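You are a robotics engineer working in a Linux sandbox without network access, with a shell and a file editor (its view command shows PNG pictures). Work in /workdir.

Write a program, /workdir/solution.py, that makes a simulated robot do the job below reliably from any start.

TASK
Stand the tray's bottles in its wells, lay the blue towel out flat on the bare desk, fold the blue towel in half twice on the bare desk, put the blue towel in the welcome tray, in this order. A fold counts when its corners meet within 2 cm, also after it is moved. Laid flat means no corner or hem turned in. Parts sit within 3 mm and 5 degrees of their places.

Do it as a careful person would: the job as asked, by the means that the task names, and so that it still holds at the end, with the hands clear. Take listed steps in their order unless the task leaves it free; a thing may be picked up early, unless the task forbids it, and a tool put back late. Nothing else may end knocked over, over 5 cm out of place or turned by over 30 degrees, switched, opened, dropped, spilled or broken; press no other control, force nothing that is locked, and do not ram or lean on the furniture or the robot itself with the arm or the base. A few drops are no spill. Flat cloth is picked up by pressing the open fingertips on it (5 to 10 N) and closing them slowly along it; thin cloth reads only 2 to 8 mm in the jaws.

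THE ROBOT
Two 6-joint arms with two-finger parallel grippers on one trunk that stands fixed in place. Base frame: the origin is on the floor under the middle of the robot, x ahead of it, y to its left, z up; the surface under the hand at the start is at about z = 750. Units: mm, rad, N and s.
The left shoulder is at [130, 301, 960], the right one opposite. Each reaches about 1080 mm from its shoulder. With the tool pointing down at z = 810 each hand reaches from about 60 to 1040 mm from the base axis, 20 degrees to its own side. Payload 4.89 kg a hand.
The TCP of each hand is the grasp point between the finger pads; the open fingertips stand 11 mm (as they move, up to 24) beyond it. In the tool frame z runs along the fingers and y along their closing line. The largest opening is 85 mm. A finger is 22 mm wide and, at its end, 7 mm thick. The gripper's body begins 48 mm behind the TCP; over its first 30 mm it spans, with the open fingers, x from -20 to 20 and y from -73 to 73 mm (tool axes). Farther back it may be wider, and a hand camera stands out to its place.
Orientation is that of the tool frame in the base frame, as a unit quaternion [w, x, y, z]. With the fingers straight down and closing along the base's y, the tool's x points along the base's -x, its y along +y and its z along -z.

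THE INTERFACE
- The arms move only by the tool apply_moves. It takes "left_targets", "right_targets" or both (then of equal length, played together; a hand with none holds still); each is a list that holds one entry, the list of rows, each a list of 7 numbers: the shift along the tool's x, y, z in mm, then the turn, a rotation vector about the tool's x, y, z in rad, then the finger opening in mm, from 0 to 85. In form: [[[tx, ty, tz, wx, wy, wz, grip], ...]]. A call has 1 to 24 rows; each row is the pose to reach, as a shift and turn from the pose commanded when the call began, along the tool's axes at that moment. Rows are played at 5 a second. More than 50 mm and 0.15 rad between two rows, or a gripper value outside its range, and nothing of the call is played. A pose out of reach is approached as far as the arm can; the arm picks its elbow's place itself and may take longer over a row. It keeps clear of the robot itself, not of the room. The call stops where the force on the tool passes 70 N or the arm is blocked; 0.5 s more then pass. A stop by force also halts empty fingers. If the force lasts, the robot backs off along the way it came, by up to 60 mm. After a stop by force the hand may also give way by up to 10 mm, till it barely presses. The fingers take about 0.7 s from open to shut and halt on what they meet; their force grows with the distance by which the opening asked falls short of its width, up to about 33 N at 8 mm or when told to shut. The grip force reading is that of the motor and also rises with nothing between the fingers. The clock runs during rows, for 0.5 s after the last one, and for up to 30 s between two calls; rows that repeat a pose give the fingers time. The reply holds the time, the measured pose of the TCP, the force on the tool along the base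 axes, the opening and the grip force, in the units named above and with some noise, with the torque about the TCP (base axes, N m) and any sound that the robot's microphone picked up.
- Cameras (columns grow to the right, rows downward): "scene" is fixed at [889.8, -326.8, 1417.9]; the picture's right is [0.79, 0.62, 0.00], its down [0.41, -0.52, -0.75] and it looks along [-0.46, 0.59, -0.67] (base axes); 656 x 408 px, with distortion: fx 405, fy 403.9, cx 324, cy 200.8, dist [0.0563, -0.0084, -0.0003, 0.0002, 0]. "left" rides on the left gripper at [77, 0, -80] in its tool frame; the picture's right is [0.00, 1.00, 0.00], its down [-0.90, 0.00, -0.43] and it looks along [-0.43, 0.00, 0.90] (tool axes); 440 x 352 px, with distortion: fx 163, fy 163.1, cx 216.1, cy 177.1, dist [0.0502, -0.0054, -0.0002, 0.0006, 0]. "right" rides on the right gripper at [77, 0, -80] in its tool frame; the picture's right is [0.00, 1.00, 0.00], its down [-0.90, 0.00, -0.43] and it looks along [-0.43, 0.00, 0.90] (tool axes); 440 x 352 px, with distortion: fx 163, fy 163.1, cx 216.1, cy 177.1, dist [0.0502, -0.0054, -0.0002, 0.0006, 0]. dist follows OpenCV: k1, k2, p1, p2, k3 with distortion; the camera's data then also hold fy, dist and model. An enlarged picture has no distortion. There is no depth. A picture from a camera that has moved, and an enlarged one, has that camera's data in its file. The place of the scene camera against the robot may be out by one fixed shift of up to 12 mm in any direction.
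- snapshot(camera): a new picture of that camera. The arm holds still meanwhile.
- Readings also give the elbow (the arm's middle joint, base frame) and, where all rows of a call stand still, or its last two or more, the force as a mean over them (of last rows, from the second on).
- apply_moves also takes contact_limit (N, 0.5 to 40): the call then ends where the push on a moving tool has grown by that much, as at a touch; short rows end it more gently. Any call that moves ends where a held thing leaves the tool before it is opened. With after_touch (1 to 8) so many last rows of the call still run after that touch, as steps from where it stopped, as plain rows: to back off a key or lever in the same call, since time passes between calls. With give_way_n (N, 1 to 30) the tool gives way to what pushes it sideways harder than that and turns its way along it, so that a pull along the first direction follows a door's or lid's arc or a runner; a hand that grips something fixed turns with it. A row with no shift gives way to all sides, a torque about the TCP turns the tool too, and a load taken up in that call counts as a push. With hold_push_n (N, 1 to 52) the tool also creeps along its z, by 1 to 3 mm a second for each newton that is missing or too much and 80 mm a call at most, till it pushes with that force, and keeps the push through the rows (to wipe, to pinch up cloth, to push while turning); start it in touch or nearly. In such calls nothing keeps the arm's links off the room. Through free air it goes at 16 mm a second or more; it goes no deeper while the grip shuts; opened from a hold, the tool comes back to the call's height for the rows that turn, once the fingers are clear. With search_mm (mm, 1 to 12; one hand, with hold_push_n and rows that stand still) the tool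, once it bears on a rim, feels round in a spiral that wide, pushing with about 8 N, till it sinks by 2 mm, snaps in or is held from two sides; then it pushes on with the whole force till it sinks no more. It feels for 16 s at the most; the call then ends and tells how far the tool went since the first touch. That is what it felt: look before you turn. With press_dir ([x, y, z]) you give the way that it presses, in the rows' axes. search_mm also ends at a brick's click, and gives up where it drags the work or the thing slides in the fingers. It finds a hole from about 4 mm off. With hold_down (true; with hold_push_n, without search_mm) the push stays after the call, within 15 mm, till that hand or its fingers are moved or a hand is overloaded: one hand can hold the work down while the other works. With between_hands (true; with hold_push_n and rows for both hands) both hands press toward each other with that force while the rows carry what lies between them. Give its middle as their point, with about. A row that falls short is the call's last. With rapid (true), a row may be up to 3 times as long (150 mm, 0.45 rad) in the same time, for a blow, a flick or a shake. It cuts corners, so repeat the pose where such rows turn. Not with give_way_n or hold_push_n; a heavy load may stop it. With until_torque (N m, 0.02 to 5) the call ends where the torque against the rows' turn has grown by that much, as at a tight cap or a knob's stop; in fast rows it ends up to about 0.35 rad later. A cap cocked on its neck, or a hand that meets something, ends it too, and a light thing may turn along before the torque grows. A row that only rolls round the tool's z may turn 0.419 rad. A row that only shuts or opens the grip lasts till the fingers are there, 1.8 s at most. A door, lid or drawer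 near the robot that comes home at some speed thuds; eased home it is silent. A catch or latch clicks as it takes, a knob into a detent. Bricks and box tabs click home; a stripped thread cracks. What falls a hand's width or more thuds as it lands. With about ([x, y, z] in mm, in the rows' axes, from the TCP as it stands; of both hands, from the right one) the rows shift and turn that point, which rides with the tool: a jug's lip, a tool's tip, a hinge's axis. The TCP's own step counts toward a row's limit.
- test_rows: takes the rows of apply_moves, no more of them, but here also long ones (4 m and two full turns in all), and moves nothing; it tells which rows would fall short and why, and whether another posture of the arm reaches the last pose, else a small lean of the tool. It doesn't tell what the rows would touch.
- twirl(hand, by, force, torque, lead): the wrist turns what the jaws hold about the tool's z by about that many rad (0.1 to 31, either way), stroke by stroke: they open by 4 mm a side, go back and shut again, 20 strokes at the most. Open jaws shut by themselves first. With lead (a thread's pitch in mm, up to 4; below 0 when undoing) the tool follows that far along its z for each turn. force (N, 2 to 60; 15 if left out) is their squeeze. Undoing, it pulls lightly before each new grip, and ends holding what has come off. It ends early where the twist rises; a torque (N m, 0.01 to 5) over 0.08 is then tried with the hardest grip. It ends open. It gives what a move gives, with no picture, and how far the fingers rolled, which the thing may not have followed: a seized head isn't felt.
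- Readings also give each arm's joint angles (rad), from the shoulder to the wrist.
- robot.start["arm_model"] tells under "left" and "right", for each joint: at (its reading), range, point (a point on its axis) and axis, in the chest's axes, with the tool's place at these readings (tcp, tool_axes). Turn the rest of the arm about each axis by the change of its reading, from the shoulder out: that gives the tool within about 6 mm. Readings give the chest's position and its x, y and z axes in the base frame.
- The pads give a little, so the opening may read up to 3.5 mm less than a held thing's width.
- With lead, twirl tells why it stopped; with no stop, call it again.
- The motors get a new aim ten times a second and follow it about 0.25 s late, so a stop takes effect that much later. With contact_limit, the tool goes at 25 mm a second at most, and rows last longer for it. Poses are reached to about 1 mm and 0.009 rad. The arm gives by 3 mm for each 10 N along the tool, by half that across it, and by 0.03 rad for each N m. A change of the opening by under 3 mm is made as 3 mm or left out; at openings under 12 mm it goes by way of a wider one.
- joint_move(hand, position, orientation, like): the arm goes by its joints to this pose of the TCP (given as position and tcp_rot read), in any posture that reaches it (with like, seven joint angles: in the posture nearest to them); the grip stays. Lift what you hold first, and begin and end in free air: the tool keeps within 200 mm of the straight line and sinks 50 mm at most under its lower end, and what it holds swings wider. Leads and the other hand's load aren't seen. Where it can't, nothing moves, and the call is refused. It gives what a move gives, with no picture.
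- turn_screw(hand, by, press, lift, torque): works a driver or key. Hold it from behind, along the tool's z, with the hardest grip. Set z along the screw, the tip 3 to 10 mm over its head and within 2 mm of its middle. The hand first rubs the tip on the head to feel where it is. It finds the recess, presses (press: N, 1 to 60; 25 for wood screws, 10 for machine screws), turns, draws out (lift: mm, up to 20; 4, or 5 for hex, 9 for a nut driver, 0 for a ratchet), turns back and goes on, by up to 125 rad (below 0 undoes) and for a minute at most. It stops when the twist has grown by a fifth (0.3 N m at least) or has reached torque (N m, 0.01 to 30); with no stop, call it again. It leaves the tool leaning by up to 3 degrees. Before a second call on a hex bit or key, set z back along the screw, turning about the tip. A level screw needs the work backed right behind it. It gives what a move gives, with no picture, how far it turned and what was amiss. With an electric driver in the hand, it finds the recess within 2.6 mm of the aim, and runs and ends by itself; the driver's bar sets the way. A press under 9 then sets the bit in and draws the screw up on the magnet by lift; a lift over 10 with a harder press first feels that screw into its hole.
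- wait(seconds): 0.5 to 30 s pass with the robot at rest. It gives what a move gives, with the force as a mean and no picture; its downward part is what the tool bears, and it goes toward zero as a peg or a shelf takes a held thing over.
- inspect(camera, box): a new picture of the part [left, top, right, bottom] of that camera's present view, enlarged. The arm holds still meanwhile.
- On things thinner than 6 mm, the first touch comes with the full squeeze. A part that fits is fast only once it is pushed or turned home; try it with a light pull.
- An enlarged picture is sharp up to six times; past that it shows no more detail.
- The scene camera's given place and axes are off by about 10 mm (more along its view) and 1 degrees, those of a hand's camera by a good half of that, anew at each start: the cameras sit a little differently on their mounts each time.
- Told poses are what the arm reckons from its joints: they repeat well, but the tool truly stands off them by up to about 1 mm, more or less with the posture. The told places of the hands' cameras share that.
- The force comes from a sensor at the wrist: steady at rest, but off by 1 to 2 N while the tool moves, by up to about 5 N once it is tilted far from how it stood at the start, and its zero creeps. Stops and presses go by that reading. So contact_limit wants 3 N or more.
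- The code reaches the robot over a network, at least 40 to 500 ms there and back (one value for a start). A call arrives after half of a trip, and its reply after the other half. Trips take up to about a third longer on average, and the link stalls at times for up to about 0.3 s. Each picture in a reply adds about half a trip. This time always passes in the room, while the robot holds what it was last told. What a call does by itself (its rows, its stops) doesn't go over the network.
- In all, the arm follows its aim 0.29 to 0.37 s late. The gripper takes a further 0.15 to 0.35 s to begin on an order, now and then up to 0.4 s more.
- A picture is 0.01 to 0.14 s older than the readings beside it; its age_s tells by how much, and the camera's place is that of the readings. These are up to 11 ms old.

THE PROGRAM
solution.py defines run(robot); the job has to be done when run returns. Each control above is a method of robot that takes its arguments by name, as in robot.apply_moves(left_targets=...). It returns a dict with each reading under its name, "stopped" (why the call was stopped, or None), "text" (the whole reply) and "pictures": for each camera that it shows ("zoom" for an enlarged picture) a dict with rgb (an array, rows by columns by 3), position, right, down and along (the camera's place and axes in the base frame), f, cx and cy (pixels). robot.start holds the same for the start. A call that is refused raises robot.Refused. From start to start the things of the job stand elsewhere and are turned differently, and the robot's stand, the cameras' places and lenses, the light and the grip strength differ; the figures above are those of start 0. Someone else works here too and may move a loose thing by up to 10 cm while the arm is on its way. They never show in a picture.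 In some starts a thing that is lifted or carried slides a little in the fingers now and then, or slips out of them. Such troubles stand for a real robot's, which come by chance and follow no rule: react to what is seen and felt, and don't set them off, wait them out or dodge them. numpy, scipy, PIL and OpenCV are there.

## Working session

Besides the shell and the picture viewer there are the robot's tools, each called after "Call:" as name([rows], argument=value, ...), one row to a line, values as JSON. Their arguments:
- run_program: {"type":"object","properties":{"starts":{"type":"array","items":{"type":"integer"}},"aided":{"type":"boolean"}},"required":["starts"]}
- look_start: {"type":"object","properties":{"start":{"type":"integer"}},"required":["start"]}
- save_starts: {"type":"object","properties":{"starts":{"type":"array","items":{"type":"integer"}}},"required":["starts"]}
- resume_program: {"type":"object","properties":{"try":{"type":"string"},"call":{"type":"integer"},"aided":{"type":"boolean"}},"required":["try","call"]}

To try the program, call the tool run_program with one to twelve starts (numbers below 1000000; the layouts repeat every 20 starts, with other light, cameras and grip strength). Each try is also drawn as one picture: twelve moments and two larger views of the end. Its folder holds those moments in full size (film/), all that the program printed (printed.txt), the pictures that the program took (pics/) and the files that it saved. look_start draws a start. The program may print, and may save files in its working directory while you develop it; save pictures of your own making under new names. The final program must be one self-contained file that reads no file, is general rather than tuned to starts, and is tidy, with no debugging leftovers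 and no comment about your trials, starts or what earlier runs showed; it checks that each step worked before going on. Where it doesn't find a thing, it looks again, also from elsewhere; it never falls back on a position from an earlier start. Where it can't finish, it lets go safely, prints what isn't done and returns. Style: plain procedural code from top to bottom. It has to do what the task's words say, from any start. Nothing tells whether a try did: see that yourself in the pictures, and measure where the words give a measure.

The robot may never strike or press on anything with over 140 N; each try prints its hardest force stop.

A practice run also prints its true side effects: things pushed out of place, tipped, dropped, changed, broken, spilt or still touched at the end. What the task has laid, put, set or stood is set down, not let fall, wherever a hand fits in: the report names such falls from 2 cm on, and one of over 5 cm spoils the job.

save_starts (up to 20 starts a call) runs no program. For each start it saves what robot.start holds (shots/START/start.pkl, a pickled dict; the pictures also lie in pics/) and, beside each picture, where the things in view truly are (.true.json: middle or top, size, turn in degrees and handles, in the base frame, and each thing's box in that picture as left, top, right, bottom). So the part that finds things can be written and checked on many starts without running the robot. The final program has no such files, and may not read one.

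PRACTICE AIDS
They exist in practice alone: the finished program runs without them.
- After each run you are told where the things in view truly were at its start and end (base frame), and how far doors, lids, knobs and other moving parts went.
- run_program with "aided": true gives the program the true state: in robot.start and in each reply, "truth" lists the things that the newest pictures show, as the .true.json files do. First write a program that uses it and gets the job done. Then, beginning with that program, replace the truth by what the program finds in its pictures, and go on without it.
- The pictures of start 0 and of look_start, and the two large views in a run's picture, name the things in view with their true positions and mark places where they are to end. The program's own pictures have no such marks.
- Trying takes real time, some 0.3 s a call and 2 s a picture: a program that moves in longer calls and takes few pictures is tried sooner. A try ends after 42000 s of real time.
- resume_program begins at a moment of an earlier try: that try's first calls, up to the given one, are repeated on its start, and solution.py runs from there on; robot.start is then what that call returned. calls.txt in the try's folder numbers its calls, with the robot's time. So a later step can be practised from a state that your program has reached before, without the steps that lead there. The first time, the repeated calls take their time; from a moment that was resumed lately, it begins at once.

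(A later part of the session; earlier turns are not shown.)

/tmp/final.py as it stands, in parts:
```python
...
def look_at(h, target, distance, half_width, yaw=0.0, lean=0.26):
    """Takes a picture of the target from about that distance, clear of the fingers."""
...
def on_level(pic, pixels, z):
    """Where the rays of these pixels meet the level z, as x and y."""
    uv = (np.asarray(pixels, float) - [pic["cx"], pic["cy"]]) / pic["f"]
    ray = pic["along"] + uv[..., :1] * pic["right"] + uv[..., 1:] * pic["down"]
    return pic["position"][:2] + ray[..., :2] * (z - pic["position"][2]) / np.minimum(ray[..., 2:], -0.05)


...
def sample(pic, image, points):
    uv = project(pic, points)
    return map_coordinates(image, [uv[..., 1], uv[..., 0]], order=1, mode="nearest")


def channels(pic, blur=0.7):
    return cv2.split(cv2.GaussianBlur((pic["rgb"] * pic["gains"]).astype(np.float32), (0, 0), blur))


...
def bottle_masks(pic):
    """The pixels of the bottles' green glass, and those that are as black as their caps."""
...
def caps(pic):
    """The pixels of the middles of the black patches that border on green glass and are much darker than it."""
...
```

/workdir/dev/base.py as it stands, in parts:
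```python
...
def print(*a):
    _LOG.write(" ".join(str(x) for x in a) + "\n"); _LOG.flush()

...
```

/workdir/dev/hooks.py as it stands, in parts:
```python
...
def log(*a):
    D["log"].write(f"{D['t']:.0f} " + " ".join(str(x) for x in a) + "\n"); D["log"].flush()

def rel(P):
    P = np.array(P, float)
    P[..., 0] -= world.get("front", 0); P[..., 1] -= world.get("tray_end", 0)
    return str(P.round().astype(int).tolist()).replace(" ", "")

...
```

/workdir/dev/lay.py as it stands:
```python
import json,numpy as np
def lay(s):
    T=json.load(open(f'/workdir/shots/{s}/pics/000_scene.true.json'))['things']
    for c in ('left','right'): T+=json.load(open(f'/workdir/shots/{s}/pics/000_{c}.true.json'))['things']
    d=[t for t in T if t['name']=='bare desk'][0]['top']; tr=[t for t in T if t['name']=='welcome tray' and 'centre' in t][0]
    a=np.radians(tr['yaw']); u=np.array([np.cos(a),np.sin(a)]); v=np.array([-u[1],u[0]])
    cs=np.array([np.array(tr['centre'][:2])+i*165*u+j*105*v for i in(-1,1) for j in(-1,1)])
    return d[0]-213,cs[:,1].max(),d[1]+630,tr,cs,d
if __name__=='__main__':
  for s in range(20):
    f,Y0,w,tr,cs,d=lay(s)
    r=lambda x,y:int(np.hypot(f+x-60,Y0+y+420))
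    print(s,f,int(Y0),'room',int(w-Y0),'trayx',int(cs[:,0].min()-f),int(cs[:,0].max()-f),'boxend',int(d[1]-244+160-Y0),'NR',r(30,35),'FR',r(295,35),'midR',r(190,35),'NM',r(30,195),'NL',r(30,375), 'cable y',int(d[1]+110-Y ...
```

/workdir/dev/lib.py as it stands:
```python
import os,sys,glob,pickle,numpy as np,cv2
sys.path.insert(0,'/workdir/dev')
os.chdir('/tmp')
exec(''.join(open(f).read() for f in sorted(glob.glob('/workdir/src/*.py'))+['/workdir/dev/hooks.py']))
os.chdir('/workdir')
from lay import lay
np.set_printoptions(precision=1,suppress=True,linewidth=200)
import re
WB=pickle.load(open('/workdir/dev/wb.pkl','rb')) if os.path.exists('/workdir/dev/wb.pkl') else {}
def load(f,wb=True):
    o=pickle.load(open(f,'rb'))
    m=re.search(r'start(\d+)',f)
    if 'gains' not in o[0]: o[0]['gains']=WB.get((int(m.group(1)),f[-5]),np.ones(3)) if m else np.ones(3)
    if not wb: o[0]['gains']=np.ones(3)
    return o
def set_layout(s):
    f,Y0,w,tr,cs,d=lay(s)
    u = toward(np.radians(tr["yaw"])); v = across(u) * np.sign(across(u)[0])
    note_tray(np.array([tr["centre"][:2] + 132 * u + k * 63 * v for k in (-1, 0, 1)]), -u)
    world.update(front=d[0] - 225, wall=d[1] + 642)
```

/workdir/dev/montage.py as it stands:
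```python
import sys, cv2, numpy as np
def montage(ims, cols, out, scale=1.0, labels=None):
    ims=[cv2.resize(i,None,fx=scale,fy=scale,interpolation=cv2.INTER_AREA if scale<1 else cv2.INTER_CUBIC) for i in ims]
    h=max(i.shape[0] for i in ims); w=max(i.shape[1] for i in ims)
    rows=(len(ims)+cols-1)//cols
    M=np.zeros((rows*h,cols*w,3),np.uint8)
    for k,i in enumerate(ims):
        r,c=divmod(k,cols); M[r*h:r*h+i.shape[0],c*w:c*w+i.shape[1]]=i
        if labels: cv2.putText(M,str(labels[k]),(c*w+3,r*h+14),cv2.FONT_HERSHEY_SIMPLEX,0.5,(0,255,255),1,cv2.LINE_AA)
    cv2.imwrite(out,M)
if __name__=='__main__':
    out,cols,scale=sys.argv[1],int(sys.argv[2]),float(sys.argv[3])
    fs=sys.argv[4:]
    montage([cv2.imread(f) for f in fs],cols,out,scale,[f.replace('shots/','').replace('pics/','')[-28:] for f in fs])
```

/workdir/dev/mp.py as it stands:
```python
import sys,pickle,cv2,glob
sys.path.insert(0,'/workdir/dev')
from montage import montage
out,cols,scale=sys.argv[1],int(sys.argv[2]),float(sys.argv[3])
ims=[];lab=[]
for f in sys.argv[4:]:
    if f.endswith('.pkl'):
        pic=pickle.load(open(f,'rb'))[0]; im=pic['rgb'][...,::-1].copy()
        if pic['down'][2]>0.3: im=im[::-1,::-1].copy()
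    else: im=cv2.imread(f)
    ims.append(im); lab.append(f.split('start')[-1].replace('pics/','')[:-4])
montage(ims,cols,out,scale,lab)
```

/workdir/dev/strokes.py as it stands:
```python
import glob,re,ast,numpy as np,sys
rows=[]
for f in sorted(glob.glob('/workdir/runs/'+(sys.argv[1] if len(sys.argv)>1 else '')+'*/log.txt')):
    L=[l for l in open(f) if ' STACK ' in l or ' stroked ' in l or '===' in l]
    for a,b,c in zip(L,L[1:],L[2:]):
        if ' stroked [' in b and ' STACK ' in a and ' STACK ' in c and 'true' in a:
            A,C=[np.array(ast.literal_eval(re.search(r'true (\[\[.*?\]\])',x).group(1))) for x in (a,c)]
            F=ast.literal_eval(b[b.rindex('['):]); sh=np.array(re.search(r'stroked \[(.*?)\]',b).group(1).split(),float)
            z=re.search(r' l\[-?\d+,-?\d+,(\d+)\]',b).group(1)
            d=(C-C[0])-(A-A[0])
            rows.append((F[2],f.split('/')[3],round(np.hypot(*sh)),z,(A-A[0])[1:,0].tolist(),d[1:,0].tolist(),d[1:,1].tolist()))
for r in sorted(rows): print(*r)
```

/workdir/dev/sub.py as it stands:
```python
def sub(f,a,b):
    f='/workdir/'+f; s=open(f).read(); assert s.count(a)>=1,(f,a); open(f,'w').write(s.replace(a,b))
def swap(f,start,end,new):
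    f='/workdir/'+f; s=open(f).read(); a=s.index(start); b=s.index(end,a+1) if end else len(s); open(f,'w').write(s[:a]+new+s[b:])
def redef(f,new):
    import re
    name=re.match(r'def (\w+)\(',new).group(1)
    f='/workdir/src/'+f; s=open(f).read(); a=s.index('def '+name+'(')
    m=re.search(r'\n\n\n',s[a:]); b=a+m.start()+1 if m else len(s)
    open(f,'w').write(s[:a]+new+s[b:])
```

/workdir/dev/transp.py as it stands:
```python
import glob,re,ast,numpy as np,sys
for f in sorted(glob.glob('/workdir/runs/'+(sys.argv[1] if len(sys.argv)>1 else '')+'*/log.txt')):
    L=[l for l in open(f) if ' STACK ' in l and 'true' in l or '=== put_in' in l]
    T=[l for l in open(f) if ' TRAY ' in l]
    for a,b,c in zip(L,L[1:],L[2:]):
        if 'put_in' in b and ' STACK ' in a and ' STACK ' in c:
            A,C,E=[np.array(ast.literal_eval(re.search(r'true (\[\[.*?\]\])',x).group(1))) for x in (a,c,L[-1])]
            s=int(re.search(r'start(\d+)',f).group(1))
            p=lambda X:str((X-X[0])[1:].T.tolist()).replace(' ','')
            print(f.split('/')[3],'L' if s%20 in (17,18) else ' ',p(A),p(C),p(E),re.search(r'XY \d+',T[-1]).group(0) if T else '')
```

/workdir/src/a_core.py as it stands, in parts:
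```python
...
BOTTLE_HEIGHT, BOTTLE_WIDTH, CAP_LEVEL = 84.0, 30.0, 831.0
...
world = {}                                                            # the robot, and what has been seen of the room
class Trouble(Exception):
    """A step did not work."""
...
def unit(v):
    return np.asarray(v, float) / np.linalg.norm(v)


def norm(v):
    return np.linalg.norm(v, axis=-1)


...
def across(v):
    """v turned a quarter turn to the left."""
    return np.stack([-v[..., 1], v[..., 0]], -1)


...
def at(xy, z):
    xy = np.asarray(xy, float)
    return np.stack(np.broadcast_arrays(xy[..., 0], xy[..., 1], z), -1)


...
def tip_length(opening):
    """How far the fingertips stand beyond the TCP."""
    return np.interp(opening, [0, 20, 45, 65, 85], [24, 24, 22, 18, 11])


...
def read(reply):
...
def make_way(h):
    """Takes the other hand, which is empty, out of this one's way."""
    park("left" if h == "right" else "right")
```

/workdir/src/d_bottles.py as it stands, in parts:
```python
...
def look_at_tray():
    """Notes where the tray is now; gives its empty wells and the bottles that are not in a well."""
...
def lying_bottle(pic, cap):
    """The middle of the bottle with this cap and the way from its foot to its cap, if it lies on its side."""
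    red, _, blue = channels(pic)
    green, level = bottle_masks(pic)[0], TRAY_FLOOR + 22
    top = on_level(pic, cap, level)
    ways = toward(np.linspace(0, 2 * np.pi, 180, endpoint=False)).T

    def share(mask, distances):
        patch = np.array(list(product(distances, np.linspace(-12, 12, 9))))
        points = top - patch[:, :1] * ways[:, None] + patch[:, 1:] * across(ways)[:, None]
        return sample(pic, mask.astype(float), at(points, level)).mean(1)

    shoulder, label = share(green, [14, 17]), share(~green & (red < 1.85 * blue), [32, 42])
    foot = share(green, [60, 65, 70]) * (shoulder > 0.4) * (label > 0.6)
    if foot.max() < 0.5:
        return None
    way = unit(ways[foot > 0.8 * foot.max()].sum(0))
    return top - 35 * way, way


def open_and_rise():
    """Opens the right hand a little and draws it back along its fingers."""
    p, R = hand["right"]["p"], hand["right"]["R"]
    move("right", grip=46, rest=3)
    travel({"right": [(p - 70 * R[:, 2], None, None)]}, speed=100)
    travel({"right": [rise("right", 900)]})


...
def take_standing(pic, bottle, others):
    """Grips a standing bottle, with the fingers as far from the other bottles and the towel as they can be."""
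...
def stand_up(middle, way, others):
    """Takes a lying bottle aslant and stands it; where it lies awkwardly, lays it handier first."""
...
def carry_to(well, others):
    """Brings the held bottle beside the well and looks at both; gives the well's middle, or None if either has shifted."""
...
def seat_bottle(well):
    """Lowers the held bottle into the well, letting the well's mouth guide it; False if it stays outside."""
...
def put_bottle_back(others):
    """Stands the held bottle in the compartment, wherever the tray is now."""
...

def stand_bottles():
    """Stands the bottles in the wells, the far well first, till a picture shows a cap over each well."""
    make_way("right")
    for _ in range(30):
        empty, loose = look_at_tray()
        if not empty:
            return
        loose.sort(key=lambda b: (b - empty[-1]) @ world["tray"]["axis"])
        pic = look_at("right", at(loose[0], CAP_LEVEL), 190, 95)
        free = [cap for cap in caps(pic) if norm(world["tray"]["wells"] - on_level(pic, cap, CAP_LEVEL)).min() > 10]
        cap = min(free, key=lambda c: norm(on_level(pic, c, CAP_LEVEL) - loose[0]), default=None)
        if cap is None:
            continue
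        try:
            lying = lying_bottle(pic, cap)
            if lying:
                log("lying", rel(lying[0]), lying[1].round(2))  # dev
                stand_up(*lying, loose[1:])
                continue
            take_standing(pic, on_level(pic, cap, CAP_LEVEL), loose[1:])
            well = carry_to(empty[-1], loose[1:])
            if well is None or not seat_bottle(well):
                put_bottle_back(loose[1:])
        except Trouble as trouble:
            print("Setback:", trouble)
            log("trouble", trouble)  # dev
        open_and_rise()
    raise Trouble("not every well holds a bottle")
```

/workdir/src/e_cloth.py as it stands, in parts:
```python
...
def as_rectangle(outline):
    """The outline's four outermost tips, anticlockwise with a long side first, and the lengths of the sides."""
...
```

```bash
cd /workdir; python3 dev/transp.py 094; python3 dev/strokes.py 094; cut -c1-170 runs/094_start213/log.txt | head -30; for s in 212 219; do grep "FOLD1\|STACK\|stroked\|TRAY" runs/094_start$s/log.txt | sed 's/widths.*area [0-9.]*//; s/ l\[.*o=8[45].[0-9]//' | cut -c1-150; done
```

```text
094_start201   [[0,-3,-7],[-6,-9,-1]] [[0,-17,-31],[-5,-6,-5]] [[2,-3,-5],[-5,-1,3]] XY 9
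094_start202   [[-1,1,-8],[-6,0,-1]] [[1,-14,-30],[-5,0,-5]] [[4,-1,-6],[-5,2,0]] XY 11
094_start204   [[-1,-4,-11],[-7,-9,-2]] [[-4,-23,-39],[-7,-5,-8]] [[1,2,-1],[-6,2,1]] XY 11
094_start207   [[-3,-6,-8],[-11,-8,-6]] [[-2,-21,-34],[-10,-7,-12]] [[4,-5,-8],[-8,-3,-5]] XY 17
094_start209   [[-1,1,-10],[-6,-5,0]] [[-2,-16,-31],[-6,-8,-10]] [[11,2,-1],[-3,-2,1]] XY 10
094_start212   [[8,-6,-6],[16,7,6]] [[3,-17,-27],[12,3,-2]] [[13,-3,-5],[14,6,4]] XY 26
094_start214   [[-1,-8,-9],[-5,-8,-1]] [[1,-15,-27],[-6,-8,-9]] [[14,12,7],[-2,0,3]] XY 14
094_start215   [[-2,1,-7],[-2,9,6]] [[0,-17,-30],[-2,5,1]] [[6,-7,-5],[-2,6,4]] XY 15
094_start217 L [[-3,8,0],[-3,12,5]] [[7,-4,-19],[-2,6,0]] [[14,16,6],[0,10,4]] XY 19
094_start218 L [[0,4,0],[-7,-2,0]] [[6,-5,-18],[-8,2,1]] [[16,11,7],[-8,-1,-5]] XY 19
094_start219   [[3,9,-3],[-6,1,-4]] [[-1,2,-16],[-7,-4,-12]] [[6,15,-2],[-1,5,-1]] XY 19
-0.3 094_start202 16 794 [4, -2, -13] [0, 1, 7] [0, 0, 2]
0.3 094_start218 16 795 [16, 8, -1] [0, 3, 8] [0, -2, -2]
1.1 094_start204 22 795 [0, -11, -19] [1, 13, 18] [0, 4, 6]
1.2 094_start202 25 792 [1, -14, -30] [3, 12, 17] [0, 2, 3]
1.2 094_start207 17 794 [4, -8, -14] [-1, 1, 4] [-1, -1, 4]
1.2 094_start217 12 795 [14, 14, 1] [0, 1, 1] [0, 0, 0]
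1.2 094_start218 25 794 [6, -5, -18] [10, 13, 17] [0, -1, -4]
1.3 094_start207 15 794 [3, -8, -14] [1, 0, 0] [1, 1, -1]
1.3 094_start209 21 795 [11, -1, -11] [0, 3, 10] [-1, 0, 4]
1.5 094_start207 11 794 [3, -7, -10] [1, 2, 2] [0, 2, 0]
1.5 094_start212 25 795 [3, -17, -27] [10, 14, 22] [2, 3, 6]
1.6 094_start217 25 794 [7, -4, -19] [7, 18, 20] [2, 6, 4]
1.7 094_start217 11 794 [14, 15, 2] [0, 1, 4] [0, -2, 0]
1.7 094_start219 19 794 [-1, 2, -16] [7, 13, 14] [6, 9, 11]
2.0 094_start214 12 794 [7, 2, -6] [2, 1, 3] [2, 2, 2]
2.2 094_start207 25 793 [-2, -21, -34] [5, 13, 20] [2, 2, 4]
2.3 094_start215 16 794 [5, -11, -11] [1, 4, 6] [0, -1, 1]
2.4 094_start201 11 794 [2, -5, -11] [0, 2, 6] [0, 3, 4]
2.5 094_start209 25 793 [-2, -16, -31] [13, 15, 20] [4, 6, 7]
2.7 094_start204 25 793 [-4, -23, -39] [4, 12, 20] [1, 3, 3]
2.7 094_start214 11 793 [9, 3, -3] [5, 9, 10] [1, 1, 3]
2.9 094_start214 25 793 [1, -15, -27] [6, 17, 21] [1, 5, 7]
3.0 094_start201 25 794 [0, -17, -31] [2, 12, 20] [0, 2, 4]
3.5 094_start215 25 793 [0, -17, -30] [5, 6, 19] [0, 2, 2]
0 === look_around 0
43 calibrate 9 [-1.4, 0.6, 0.1, -1.7, 1.4, 3.8, 1.9, 0.4, 0.7, 8.6, 2.3, -4.3, -0.1] 2.1
52 === stand_bottles 30
58 tray [126,-297] loose [[104,-59],[109,-206],[150,-132]] empty 3 wellerr [0.7 0.5] | z798 t0 w238 | z798 t0 w167 | z798 t0 w94
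68 grip l[78,414,1080]o=85.2 r[110,-205,799]o=29.6
70 well seen [array([-0.3,  0. ])] l[78,414,1080]o=85.2 r[189,-241,855]o=29.6
70 held 68.0 held [ -0.   1. -30.] tilt 1
88 tray [126,-297] loose [[104,-60],[125,-187],[150,-132]] empty 3 wellerr [0.6 0.4] | z798 t0 w238 | z798 t0 w167 | z798 t0 w111
90 lying [139,-157] [-0.39 -0.92]
101 grip l[79,415,1079]o=85.2 r[133,-171,782]o=32.8
118 tray [126,-297] loose [[45,-186],[104,-60],[150,-132]] empty 3 wellerr [0.7 0.3] | z798 t0 w238 | z798 t0 w167 | z779 t77 w110
120 lying [69,-189] [-1.    0.02]
128 grip l[79,415,1079]o=85.2 r[69,-189,780]o=29.2
144 tray [126,-297] loose [[89,-219],[105,-60],[150,-132]] empty 3 wellerr [0.9 0.6] | z798 t0 w238 | z798 t0 w167 | z771 t90 w107
146 lying [81,-192] [-0. -1.]
156 grip l[79,414,1079]o=85.2 r[82,-192,780]o=29.6
170 tray [126,-297] loose [[89,-214],[105,-60],[150,-132]] empty 3 wellerr [0.8 0.5] | z798 t0 w238 | z798 t0 w167 | z771 t90 w112
172 lying [82,-187] [-0. -1.]
182 grip l[79,414,1079]o=85.2 r[83,-186,780]o=29.6
186 STOP stopped in row 9 (right hand): the held thing left the tool; the commanded pose is now the measured one l[79,414,1079]o=85.2 r[80,-187,813]o=0.0
195 tray [126,-297] loose [[89,-214],[104,-60],[150,-132]] empty 3 wellerr [0.9 0.4] | z798 t0 w238 | z798 t0 w167 | z771 t90 w113
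197 lying [82,-186] [-0. -1.]
207 grip l[79,414,1079]o=85.2 r[83,-187,780]o=29.6
221 tray [126,-297] loose [[92,-214],[105,-60],[151,-132]] empty 3 wellerr [0.7 0.4] | z798 t0 w238 | z798 t0 w167 | z771 t90 w112
223 lying [85,-186] [-0. -1.]
232 grip l[79,415,1079]o=85.2 r[86,-187,780]o=29.6
247 tray [126,-297] loose [[93,-214],[104,-60],[150,-132]] empty 3 wellerr [0.5 0.2] | z798 t0 w238 | z798 t0 w167 | z771 t90 w113
249 lying [86,-186] [ 0.02 -1.  ]
259 grip l[79,415,1079]o=85.2 r[87,-187,780]o=29.2
273 tray [125,-297] loose [[87,-214],[104,-60],[150,-132]] empty 3 wellerr [0.6 0.6] | z798 t0 w238 | z798 t0 w167 | z771 t90 w111
312 FOLD1 call 148 len 399  top-bottom [9, -7] [6, 17] z [3, 4, 8, 8]
340 STACK [-27, 10] true [[0, 1], [8, 17], [-16, 2], [-26, 10]] z [4, 9, 15, 27] XY 35 3D 40
368 STACK [-8, -4] true [[0, 1], [8, 16], [-14, 3], [-4, 2]] z [4, 9, 15, 24] XY 26 3D 27
396 STACK [-2, 5] true [[1, 0], [9, 16], [-5, 7], [-5, 6]] z [5, 9, 14, 21] XY 17 3D 21
459 TRAY call 215 len 211  along [-10, -14, 7, 17] across [3, -9, 0, 5] XY 34 3D 35 z [10, 15, 21, 25]
464 STACK [-24, -3] true [[0, 0], [3, 12], [-17, 3], [-27, -2]] z [4, 9, 15, 19] XY 34 3D 35
473 stroked [-5. 24.] 0.0 [0.9, -1.4, 1.5]
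477 TRAY call 225 len 207  along [1, -12, 4, 6] across [6, -8, 0, 2] XY 21 3D 23 z [10, 15, 20, 26]
481 STACK [-1, 3] true [[1, 0], [14, 14], [-2, 6], [-4, 4]] z [4, 9, 14, 20] XY 21 3D 23
495 TRAY call 235 len 209  along [1, -13, 4, 8] across [5, -10, -1, 6] XY 26 3D 27 z [10, 15, 20, 24]
402 FOLD1 call 191 len 400  top-bottom [5, -8] [4, -5] z [3, 3, 12, 15]
428 STACK [-13, 4] true [[0, 5], [3, -1], [5, 2], [-12, 6]] z [3, 13, 24, 28] XY 17 3D 28
455 STACK [0, 0] true [[1, 5], [4, -1], [10, 6], [-2, 1]] z [3, 11, 16, 23] XY 12 3D 20
518 TRAY call 245 len 205  along [-4, -3, -6, 12] across [-6, 1, -2, 6] XY 20 3D 27 z [9, 16, 21, 27]
523 STACK [-10, -7] true [[4, 5], [3, -2], [6, 1], [-12, -7]] z [3, 10, 15, 21] XY 20 3D 27
532 stroked [-13.  14.] 0.0 [1.6, -2.2, 1.7]
535 TRAY call 255 len 207  along [5, -1, -10, 7] across [1, 2, -4, 2] XY 17 3D 19 z [9, 16, 20, 27]
540 STACK [-3, -1] true [[-3, 0], [3, -1], [12, 5], [-5, -1]] z [3, 10, 14, 21] XY 17 3D 19
554 TRAY call 265 len 207  along [5, -2, -9, 6] across [-1, 1, -6, 6] XY 19 3D 20 z [9, 15, 22, 27]
```

```bash
cd /workdir && R=runs/094_start213; ls $R/*.pkl | sed -n 14,26p | tr '\n' ' '; cat > /tmp/t1.py <<'E'
exec(open('/workdir/dev/lib.py').read())
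rows=[]
for f in sorted(glob.glob('runs/*/*_r.pkl')):
    try: pic,tr,hd,w=load(f)
    except Exception: continue
    if not tr or abs(pic['position'][2]-1021)>6 or abs(pic['f']-381)>6: continue
    B=[t for t in tr if t['name']=='mouthwash bottle']
    r,g,b=channels(pic); green=bottle_masks(pic)[0]
    C=caps(pic)
    if not C: print('nocap',f); continue
    cap=min(C,key=lambda c:norm(on_level(pic,c,831)-pic['position'][:2]))
    t=min(B,key=lambda t:norm(on_level(pic,cap,831 if t['tilt']<20 else 778)-t['centre'][:2])-(30 if t['tilt']>20 else 0))
    L=lying_bottle(pic,cap)
    if L or t['tilt']>20:
        s=''
        if L:
            top=L[0]+35*L[1]
            pts=at([top-d*L[1]+a*across(L[1]) for d in (32,42) for a in np.linspace(-12,12,9)],778)
            s=np.percentile(sample(pic,r/(b+1e-3),pts),[10,50,70]).round(2).tolist(), round(float(np.median(r/(b+1e-3))),2)
        print(f[5:],t['tilt'],bool(L),s)
E
python3 /tmp/t1.py | awk 'NR<30 || !/start213/'
```

```text
runs/094_start213/033_r.pkl runs/094_start213/035_r.pkl runs/094_start213/037_r.pkl runs/094_start213/041_r.pkl runs/094_start213/044_l.pkl runs/094_start213/052_r.pkl runs/094_start213/054_r.pkl runs/094_start213/065_r.pkl runs/094_start213/067_r.pkl runs/094_start213/078_r.pkl runs/094_start213/080_r.pkl runs/094_start213/091_r.pkl runs/094_start213/093_r.pkl 094_start213/054_r.pkl 0 True ([1.76, 1.81, 1.83], 1.92)
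094_start213/067_r.pkl 77 True ([1.06, 1.1, 1.12], 1.85)
094_start213/080_r.pkl 90 True ([1.09, 1.12, 1.14], 1.87)
094_start213/093_r.pkl 90 True ([1.09, 1.11, 1.14], 1.87)
094_start213/106_r.pkl 90 True ([1.08, 1.11, 1.13], 1.89)
094_start213/119_r.pkl 90 True ([1.05, 1.11, 1.14], 1.87)
094_start213/132_r.pkl 90 True ([1.06, 1.12, 1.15], 1.89)
094_start213/145_r.pkl 90 True ([1.09, 1.12, 1.14], 1.87)
094_start213/158_r.pkl 90 True ([1.07, 1.12, 1.13], 1.88)
094_start213/171_r.pkl 90 True ([1.07, 1.11, 1.14], 1.89)
094_start213/184_r.pkl 90 True ([1.09, 1.11, 1.14], 1.89)
094_start213/197_r.pkl 90 True ([1.07, 1.12, 1.14], 1.85)
094_start213/210_r.pkl 90 True ([1.06, 1.12, 1.15], 1.87)
094_start213/223_r.pkl 90 True ([1.08, 1.12, 1.14], 1.86)
094_start213/236_r.pkl 90 True ([1.09, 1.12, 1.14], 1.88)
094_start213/249_r.pkl 90 True ([1.08, 1.1, 1.14], 1.88)
094_start213/262_r.pkl 90 True ([1.08, 1.12, 1.14], 1.9)
094_start213/275_r.pkl 90 True ([1.1, 1.13, 1.14], 1.86)
094_start213/288_r.pkl 90 True ([1.1, 1.12, 1.14], 1.88)
094_start213/301_r.pkl 90 True ([1.06, 1.11, 1.14], 1.9)
094_start213/314_r.pkl 90 True ([1.09, 1.11, 1.14], 1.89)
094_start213/327_r.pkl 90 True ([1.08, 1.11, 1.13], 1.87)
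094_start213/340_r.pkl 90 True ([1.1, 1.12, 1.14], 1.89)
094_start213/353_r.pkl 90 True ([1.08, 1.12, 1.13], 1.9)
094_start213/366_r.pkl 90 True ([1.08, 1.11, 1.13], 1.86)
094_start213/379_r.pkl 90 True ([1.07, 1.12, 1.13], 1.87)
094_start213/392_r.pkl 90 True ([1.09, 1.12, 1.13], 1.87)
094_start213/405_r.pkl 90 True ([1.1, 1.12, 1.14], 1.9)
094_start213/418_r.pkl 90 True ([1.07, 1.11, 1.14], 1.91)
094_start215/079_r.pkl 64 True ([1.07, 1.09, 1.1], 1.79)
094_start215/095_r.pkl 67 True ([1.08, 1.1, 1.1], 1.81)
094_start215/107_r.pkl 74 True ([1.09, 1.1, 1.12], 1.81)
094_start215/120_r.pkl 90 True ([1.12, 1.14, 1.17], 1.98)
```

```bash
cd /workdir && sed -i "s/abs(pic\['position'\]\[2\]-1021)>6 or abs(pic\['f'\]-381)>6/abs(pic['position'][2]-1010)>60 or '094_start213' in f or not any(t.get('tilt',0)>20 for t in tr if t['name']=='mouthwash bottle')/" /tmp/t1.py && python3 /tmp/t1.py; cut -c1-170 runs/094_start215/log.txt | head -36
```

```text
010_start17/166_r.pkl 90 True ([1.09, 1.13, 1.18], 2.0)
010_start17/170_r.pkl 90 False 
010_start17/174_r.pkl 90 True ([1.08, 1.12, 1.18], 2.02)
051_start1/004_r.pkl 90 True ([1.08, 1.1, 1.11], 1.89)
051_start1/017_r.pkl 90 True ([1.07, 1.11, 1.12], 1.93)
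091_start157/080_r.pkl 76 True ([1.13, 1.18, 1.2], 2.08)
091_start157/093_r.pkl 90 True ([1.23, 1.25, 1.28], 2.15)
094_start215/079_r.pkl 64 True ([1.07, 1.09, 1.1], 1.79)
094_start215/095_r.pkl 67 True ([1.08, 1.1, 1.1], 1.81)
094_start215/107_r.pkl 74 True ([1.09, 1.1, 1.12], 1.81)
094_start215/120_r.pkl 90 True ([1.12, 1.14, 1.17], 1.98)
0 === look_around 0
47 calibrate 10 [1.6, -0.9, -1.3, -3.6, -1.4, -0.3, 1.1, 0.9, 1.6, 1.7, 5.7, 4.6, -0.2] 1.1
57 === stand_bottles 30
64 tray [155,-301] loose [[144,-208],[145,-63],[188,-137]] empty 3 wellerr [1.7 0.2] | z798 t0 w238 | z798 t0 w167 | z798 t0 w94
76 grip l[78,381,1081]o=85.2 r[144,-207,798]o=30.0
78 well seen [array([0.2, 0.4])] l[78,381,1081]o=85.2 r[221,-248,854]o=30.0
78 held 38.0 held [ 1. -0. -0.] tilt 0
84 seat l[78,381,1081]o=85.2 r[219,-303,803]o=30.0 held [ 0. -0. -0.] tilt 0
93 tray [155,-302] loose [[145,-64],[187,-138]] empty 2 wellerr [ 2.4 -0.8] | z798 t0 w238 | z798 t0 w167 | z798 t0 w3
104 grip l[78,379,1081]o=85.2 r[187,-139,799]o=30.0
107 well seen [array([ 0.1, -0.1])] l[78,379,1081]o=85.2 r[158,-246,854]o=30.0
107 held 39.0 held [ 0. -0. -1.] tilt 0
113 seat l[78,379,1081]o=85.2 r[155,-302,803]o=30.0 held [-1. -0. -1.] tilt 0
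121 tray [155,-304] loose [[145,-63]] empty 1 wellerr [ 2.2 -1.7] | z798 t0 w238 | z798 t0 w2 | z798 t0 w3
133 grip l[78,381,1081]o=85.2 r[146,-64,799]o=30.0
136 STOP stopped in row 12 (right hand): the held thing left the tool; the commanded pose is now the measured one l[79,381,1081]o=85.2 r[95,-243,854]o=18.8
136 trouble stopped in row 12 (right hand): the held thing left the tool; the commanded pose is now the measured one
143 tray [155,-304] loose [[55,-228]] empty 1 wellerr [ 2.2 -1.3] | z787 t64 w67 | z798 t0 w2 | z798 t0 w3
146 lying [78,-233] [-1.    0.03]
161 grip l[78,380,1081]o=85.2 r[79,-215,780]o=29.2
163 STOP stopped in row 7 (right hand): the held thing left the tool; the commanded pose is now the measured one l[78,380,1081]o=85.2 r[97,-199,855]o=0.0
163 trouble stopped in row 7 (right hand): the held thing left the tool; the commanded pose is now the measured one
170 tray [156,-304] loose [[60,-216]] empty 1 wellerr [ 2.4 -1.3] | z786 t67 w82 | z798 t0 w2 | z798 t0 w3
173 lying [83,-218] [-1.   -0.03]
182 grip l[78,381,1081]o=85.2 r[84,-218,780]o=29.2
184 STOP stopped in row 5 (right hand): the held thing left the tool; the commanded pose is now the measured one l[79,380,1081]o=85.2 r[86,-215,855]o=0.0
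184 trouble stopped in row 5 (right hand): the held thing left the tool; the commanded pose is now the measured one
191 tray [155,-304] loose [[66,-216]] empty 1 wellerr [ 2.5 -1.8] | z782 t74 w80 | z798 t0 w2 | z798 t0 w3
194 lying [89,-218] [-1.   -0.07]
202 grip l[79,381,1081]o=85.2 r[89,-218,779]o=29.2
219 tray [155,-304] loose [[163,-181]] empty 1 wellerr [ 2.3 -1.8] | z771 t90 w156 | z798 t0 w2 | z798 t0 w3
222 lying [165,-145] [-0.07 -1.  ]
234 grip l[79,381,1081]o=85.2 r[165,-160,781]o=30.0
250 tray [156,-304] loose [[175,-139]] empty 1 wellerr [ 2.6 -1.4] | z798 t0 w163 | z798 t0 w2 | z798 t0 w3
261 grip l[79,381,1081]o=85.2 r[176,-139,799]o=30.0
264 well seen [array([-0.3,  0.3])] l[79,381,1081]o=85.2 r[95,-243,854]o=30.0
```

```bash
cd /workdir && python3 - <<'E'
import sys; sys.path.insert(0,'dev')
from sub import *
f='src/d_bottles.py'
sub(f,'red < 1.85 * blue','red < 1.5 * blue')
redef('d_bottles.py','''def stand_bottles():
    """Stands the bottles in the wells till a picture shows a cap over each; a bottle that gives trouble is left for later."""
    make_way("right")
    for attempt in range(30):
        empty, others = look_at_tray()
        if not empty:
            return
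        others.sort(key=lambda b: (b - empty[-1]) @ world["tray"]["axis"])
        bottle = others.pop(attempt // 4 % len(others))
        pic = look_at("right", at(bottle, CAP_LEVEL), 190, 95)
        free = [cap for cap in caps(pic) if norm(world["tray"]["wells"] - on_level(pic, cap, CAP_LEVEL)).min() > 10]
        cap = min(free, key=lambda c: norm(on_level(pic, c, CAP_LEVEL) - bottle), default=None)
        if cap is None:
            continue
        try:
            lying = lying_bottle(pic, cap)
            if lying:
                log("lying", rel(lying[0]), lying[1].round(2))  # dev
                stand_up(*lying, others)
                continue
            take_standing(pic, on_level(pic, cap, CAP_LEVEL), others)
            well = carry_to(empty[-1], others)
            if well is None or not seat_bottle(well):
                put_bottle_back(others)
        except Trouble as trouble:
            print("Setback:", trouble)
            log("trouble", trouble)  # dev
        open_and_rise()
    raise Trouble("not every well holds a bottle")
''')
E
ls runs/094_start212/1[3-6]*.pkl runs/091_start147/1[4-7]*.pkl; grep -B8 FOLD1 runs/094_start212/log.txt runs/091_start147/log.txt runs/094_start209/log.txt -h | cut -c1-170
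```

```text
runs/091_start147/141_l.pkl
runs/091_start147/163_l.pkl
runs/091_start147/165_l.pkl
runs/091_start147/174_l.pkl
runs/091_start147/176_l.pkl
runs/091_start147/178_l.pkl
runs/094_start212/132_l.pkl
runs/094_start212/148_l.pkl
runs/094_start212/150_l.pkl
runs/094_start212/159_l.pkl
runs/094_start212/161_l.pkl
runs/094_start212/163_l.pkl
260 flat? [399. 286. 388. 295.] 7 0.974
266 flat? [399. 286. 388. 295.] 7 0.974
266 still 0
279 pinch l[175,404,782]o=5.9 r[174,45,799]o=35.6
291 pinch l[175,404,782]o=5.9 r[174,45,780]o=5.9
302 === second_fold 144
308 lag [4]
312 survey 58 open 0.5 top 781 [[204,421,754],[202,24,753],[209,33,758],[187,427,758]] PAIRS 18
312 FOLD1 call 148 len 399 widths [147, 146, 147] sides [398, 142, 386, 145] area 0.492 top-bottom [9, -7] [6, 17] z [3, 4, 8, 8]
--
327 squeeze right 9 9.6 1.2
329 squeeze right 6 5.3 5.6
331 squeeze right 3 5.3 6.8
333 squeeze right 0 4.0 25.7
334 pinch l[171,408,781]o=4.3 r[169,45,781]o=4.0
347 === second_fold 159
353 lag [5]
358 survey 58 open 0.51 top 779 [[201,421,754],[198,23,753],[207,28,760],[186,423,759]] PAIRS 16
358 FOLD1 call 163 len 398 widths [151, 146, 146] sides [396, 150, 392, 145] area 0.490 top-bottom [5, -9] [2, 15] z [3, 4, 9, 10]
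--
296 flat? [390. 295. 398. 296.] 8 0.99
296 still 0
305 pinch l[194,401,780]o=4.0 r[178,36,800]o=36.3
313 lag [4]
314 pinch l[194,401,780]o=4.0 r[179,37,780]o=4.0
325 === second_fold 147
331 lag [4]
336 survey 58 open 0.5 top 782 [[204,423,760],[203,26,761],[197,26,753],[198,423,753]] PAIRS 10
336 FOLD1 call 151 len 396 widths [148, 149, 139] sides [401, 139, 406, 146] area 0.494 top-bottom [0, -6] [0, -6] z [3, 3, 10, 11]
```

```bash
cd /workdir && grep "survey" runs/094_start212/log.txt | head -5;  grep "survey\|flat?" runs/091_start147/log.txt | head -8; a=$(ls runs/094_start212/1[0-3]*_l.pkl | tail -2 | head -1); b=$(ls runs/091_start147/1[0-3]*_l.pkl | tail -1); python3 dev/mp.py view/a.png 3 1.2 $a runs/094_start212/148_l.pkl runs/094_start212/161_l.pkl $b runs/091_start147/163_l.pkl runs/091_start147/176_l.pkl && echo ok
```

```text
140 survey 35 open 0.29 top 823 [[155,249,753],[232,145,753],[164,81,756],[44,282,753]]
199 survey 112 open 0.97 top 761 [[28,410,753],[64,15,753],[352,55,753],[311,428,753]]
258 survey 115 open 0.99 top 760 [[28,419,753],[23,31,754],[318,28,753],[316,424,753]]
260 survey 115 open 0.99 top 760 [[28,419,753],[23,31,754],[318,28,753],[316,424,753]]
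312 survey 58 open 0.5 top 781 [[204,421,754],[202,24,753],[209,33,758],[187,427,758]] PAIRS 18
166 survey 36 open 0.3 top 822 [[221,251,753],[289,140,753],[222,90,755],[106,285,753]]
166 flat? [187. 159. 208. 144.] 41 0.302
174 flat? [187. 159. 208. 144.] 41 0.302
230 survey 101 open 0.87 top 778 [[30,388,753],[80,3,753],[314,16,759],[321,387,753]]
230 flat? [391. 235. 375. 291.] 30 0.86
239 flat? [391. 235. 375. 291.] 30 0.86
295 survey 114 open 0.99 top 760 [[25,424,753],[20,36,753],[314,30,755],[312,427,753]]
295 flat? [399. 287. 387. 294.] 9 0.972
ok
```

View /workdir/view/a.png

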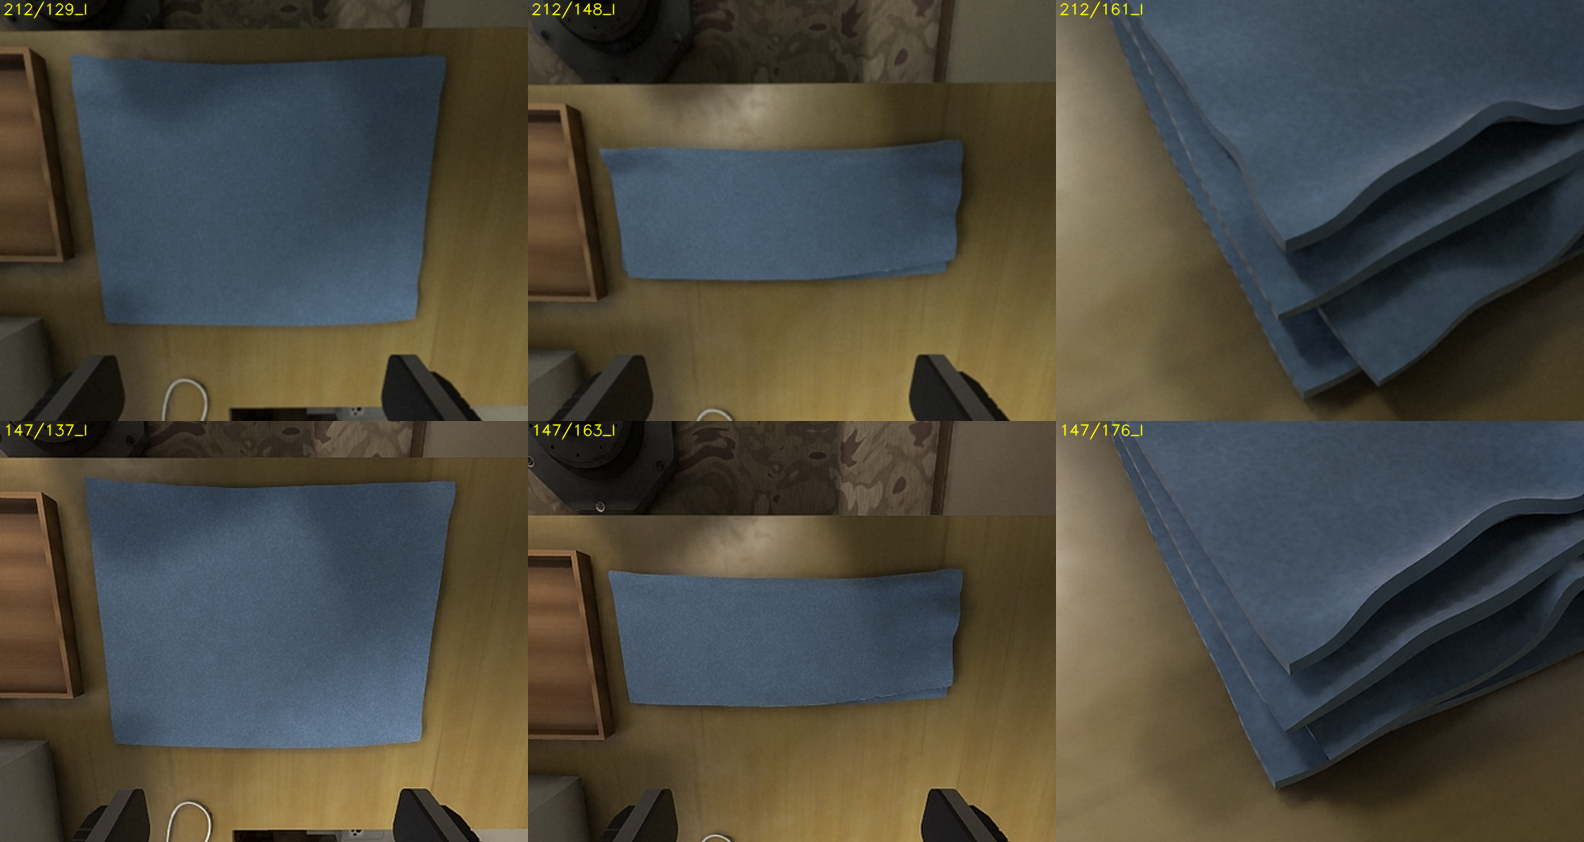

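```bash
cd /workdir && cat > dev/f1.py <<'E'
exec(open('/workdir/dev/lib.py').read())
import ast
rows=[]
for d in sorted(glob.glob('runs/0[4-9]*')+glob.glob('runs/1*')):
    if not os.path.exists(d+'/log.txt'): continue
    for l in open(d+'/log.txt'):
        m=re.search(r'FOLD1 call (\d+).*top-bottom (\[.*?\]) (\[.*?\])',l)
        if not m: continue
        n=int(m.group(1)); off=[ast.literal_eval(m.group(k))[1] for k in (2,3)]
        fs=[f for f in sorted(glob.glob(d+'/*_l.pkl'),key=lambda f:int(os.path.basename(f)[:-6])) if int(os.path.basename(f)[:-6])<n-3]
        if not fs: continue
        pic,tr,hd,w=load(fs[-1])
        T=[t for t in tr if t['name']=='blue towel']
        if not T or 'outline' not in w: continue
        c=np.array(T[0]['own_corners'])[:,:2]; oc=as_rectangle(w['outline'])[0]
        for k,h in enumerate(('right','left')):
            tip=(hd[h]['p']+tip_length(36)*hd[h]['R'][:,2])[:2]
            out=[]
            for cc in (c,oc):
                e=cc[np.argsort(cc[:,1])][2*k:2*k+2]; e=e[np.argsort(e[:,0])]; u=unit(e[1]-e[0])
                out+=[(tip-e[0])@u,(e[1]-tip)@u]
            rows.append((*np.round(out,1).tolist(),off[k],h,d[5:]))
for r in sorted(rows): print(*r)
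E
python3 dev/f1.py | awk '{printf "%s %s | %s %s  off %s %s %s", $1,$2,$3,$4,$5,substr($6,1,1),$7; printf (NR%2? "   ||   " : "\n")}' | sed 's/start//g'
```

```text
140.4 125.0 | 142.5 139.2  off 20 r 071_127   ||   142.4 141.6 | 142.6 141.1  off -13 l 061_17
142.8 149.2 | 146.5 144.9  off -9 l 050_11   ||   143.0 149.0 | 146.7 144.7  off -7 l 048_11
143.2 144.8 | 143.4 144.5  off -7 l 094_218   ||   143.6 144.4 | 145.3 141.6  off -11 l 094_207
143.7 141.9 | 144.9 142.9  off -11 r 069_118   ||   144.0 142.0 | 149.2 143.3  off -22 l 076_130
144.3 141.7 | 144.8 139.7  off -6 l 076_120   ||   144.5 138.5 | 144.9 140.8  off -11 l 069_109
144.8 141.2 | 146.4 140.4  off -7 l 061_0   ||   144.8 145.3 | 146.6 143.9  off -7 l 071_122
144.9 142.1 | 146.2 143.3  off -5 l 091_150   ||   144.9 144.0 | 144.9 141.6  off -6 r 071_121
145.2 141.8 | 144.9 142.1  off 15 l 091_147   ||   145.3 143.7 | 148.5 143.3  off -3 r 076_126
145.4 142.6 | 146.9 142.3  off -9 l 071_125   ||   145.4 147.7 | 148.8 145.7  off -7 r 076_135
145.6 143.4 | 147.6 142.4  off -8 r 076_139   ||   145.7 139.4 | 143.9 139.9  off -5 r 076_132
145.9 142.4 | 146.8 143.4  off -11 r 091_141   ||   146.2 140.8 | 146.0 141.8  off -8 l 061_10
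146.2 146.9 | 146.8 149.0  off -6 r 094_218   ||   146.2 149.2 | 150.1 145.7  off -8 l 076_139
146.3 137.2 | 147.1 140.1  off -5 r 069_101   ||   146.3 146.7 | 147.8 145.6  off -5 l 076_135
146.5 144.5 | 147.3 144.7  off -6 l 076_137   ||   146.6 148.4 | 146.8 148.4  off -6 r 071_128
146.7 147.4 | 146.6 148.8  off -5 r 091_150   ||   146.9 146.1 | 147.2 146.4  off -3 r 069_115
146.9 147.3 | 146.1 148.6  off -4 r 061_10   ||   146.9 148.2 | 147.6 144.7  off -7 r 094_202
147.0 145.0 | 150.9 140.6  off -5 l 046_11   ||   147.0 145.1 | 148.6 145.1  off -6 r 094_217
147.1 143.4 | 146.9 146.5  off -6 r 069_103   ||   147.1 143.9 | 147.4 144.2  off -4 l 071_124
147.2 147.9 | 147.6 147.0  off -7 r 076_134   ||   147.3 141.7 | 149.0 142.3  off -3 l 094_215
147.3 143.0 | 147.7 143.2  off -10 l 076_132   ||   147.4 145.1 | 149.5 145.2  off -6 l 094_209
147.4 148.6 | 146.9 149.6  off -6 r 091_178   ||   147.5 148.5 | 148.3 149.3  off -7 r 069_113
147.7 145.3 | 148.6 145.9  off -3 r 094_201   ||   147.7 146.3 | 147.5 147.8  off -7 r 091_143
147.8 141.7 | 146.1 142.4  off -6 l 071_127   ||   147.8 145.2 | 151.0 145.8  off -10 r 091_177
147.8 147.4 | 149.1 146.3  off -8 r 076_129   ||   147.9 140.2 | 145.1 140.9  off 17 l 094_212
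148.0 138.1 | 147.3 143.2  off -6 r 094_207   ||   148.0 146.0 | 149.1 143.6  off -6 l 094_214
148.1 143.9 | 147.0 143.5  off -8 l 091_143   ||   148.1 147.4 | 148.7 144.9  off -11 l 094_207
148.1 148.9 | 146.7 151.7  off -6 r 094_215   ||   148.3 145.7 | 149.4 145.2  off -9 r 091_147
148.4 143.6 | 148.7 144.5  off -7 l 076_131   ||   148.5 143.0 | 149.2 143.3  off -7 l 069_101
148.5 147.7 | 150.5 147.3  off -7 r 071_125   ||   148.6 147.5 | 148.7 145.3  off -7 l 076_126
148.8 145.3 | 149.5 147.0  off -5 l 069_115   ||   148.9 144.4 | 150.8 145.2  off -8 l 069_103
148.9 146.2 | 146.3 143.6  off -3 r 049_6   ||   149.0 141.6 | 148.1 142.4  off -11 l 091_141
149.0 142.0 | 148.6 144.1  off -2 l 091_156   ||   149.1 145.9 | 146.5 143.3  off -4 r 047_6
149.3 141.7 | 150.2 145.2  off -9 l 091_177   ||   149.3 142.7 | 150.6 142.9  off -4 r 069_113
149.3 143.7 | 149.1 143.6  off -4 l 071_128   ||   149.3 145.0 | 149.9 144.0  off -7 r 061_17
149.3 146.8 | 148.9 147.1  off -5 r 076_137   ||   149.4 143.6 | 144.6 141.0  off -7 l 049_6
149.4 145.7 | 150.7 146.0  off -4 l 091_178   ||   149.5 142.6 | 147.1 143.5  off -5 l 069_113
149.5 143.5 | 144.7 140.8  off -8 l 047_6   ||   149.5 143.5 | 148.2 145.0  off -5 l 094_202
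149.5 144.6 | 148.4 145.9  off -5 r 076_120   ||   149.6 145.5 | 148.3 144.4  off -6 r 094_214
149.6 146.7 | 150.5 146.2  off -8 r 094_219   ||   149.8 141.3 | 149.1 144.8  off -5 l 094_219
149.8 141.9 | 150.2 141.7  off -10 l 069_118   ||   149.8 144.5 | 149.1 145.2  off -12 l 071_121
149.9 143.1 | 148.9 144.5  off -6 l 094_201   ||   150.0 146.0 | 150.2 146.1  off -10 l 069_119
150.2 146.0 | 150.3 145.5  off -6 r 094_209   ||   150.3 143.7 | 149.0 141.9  off -3 r 076_136
150.3 146.7 | 149.8 147.2  off -10 l 069_113   ||   150.4 144.6 | 148.5 145.5  off -7 r 091_146
150.4 144.6 | 149.2 145.4  off -7 r 094_212   ||   150.5 144.5 | 149.8 144.3  off -14 l 053_18
150.6 144.5 | 150.0 144.7  off -8 l 094_204   ||   150.7 145.3 | 152.0 144.3  off -9 r 076_130
150.8 144.2 | 150.1 144.2  off -11 l 052_18   ||   150.9 142.5 | 150.8 145.2  off -7 r 094_207
150.9 144.1 | 148.7 141.8  off -5 l 076_136   ||   151.0 144.0 | 150.5 143.0  off -5 r 094_204
151.0 144.2 | 150.4 146.3  off -5 l 091_146   ||   151.0 147.1 | 149.5 144.5  off -7 r 048_11
151.0 147.1 | 149.5 144.5  off -7 r 050_11   ||   151.3 142.8 | 150.9 143.4  off -6 r 071_124
151.4 145.7 | 151.1 145.8  off -6 l 094_217   ||   151.5 143.8 | 150.3 146.2  off -7 l 076_129
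151.5 144.5 | 152.3 144.9  off -4 l 076_134   ||   151.6 144.4 | 152.4 145.4  off -3 r 069_109
151.6 145.5 | 149.6 144.7  off -6 r 071_122   ||   152.5 141.8 | 152.3 141.9  off -5 r 076_131
152.5 142.5 | 149.9 140.3  off -4 r 045_6   ||   152.7 142.5 | 148.4 143.2  off 5 r 052_18
152.9 141.2 | 151.9 142.6  off -7 r 091_156   ||   153.4 140.6 | 152.0 145.9  off -6 r 069_119
153.7 141.5 | 149.3 142.1  off 1 r 053_18   ||   154.0 139.1 | 149.6 136.5  off 22 l 045_6
154.0 139.1 | 152.2 140.8  off -2 r 061_0   ||   155.0 143.1 | 153.7 140.5  off -2 r 046_11
```

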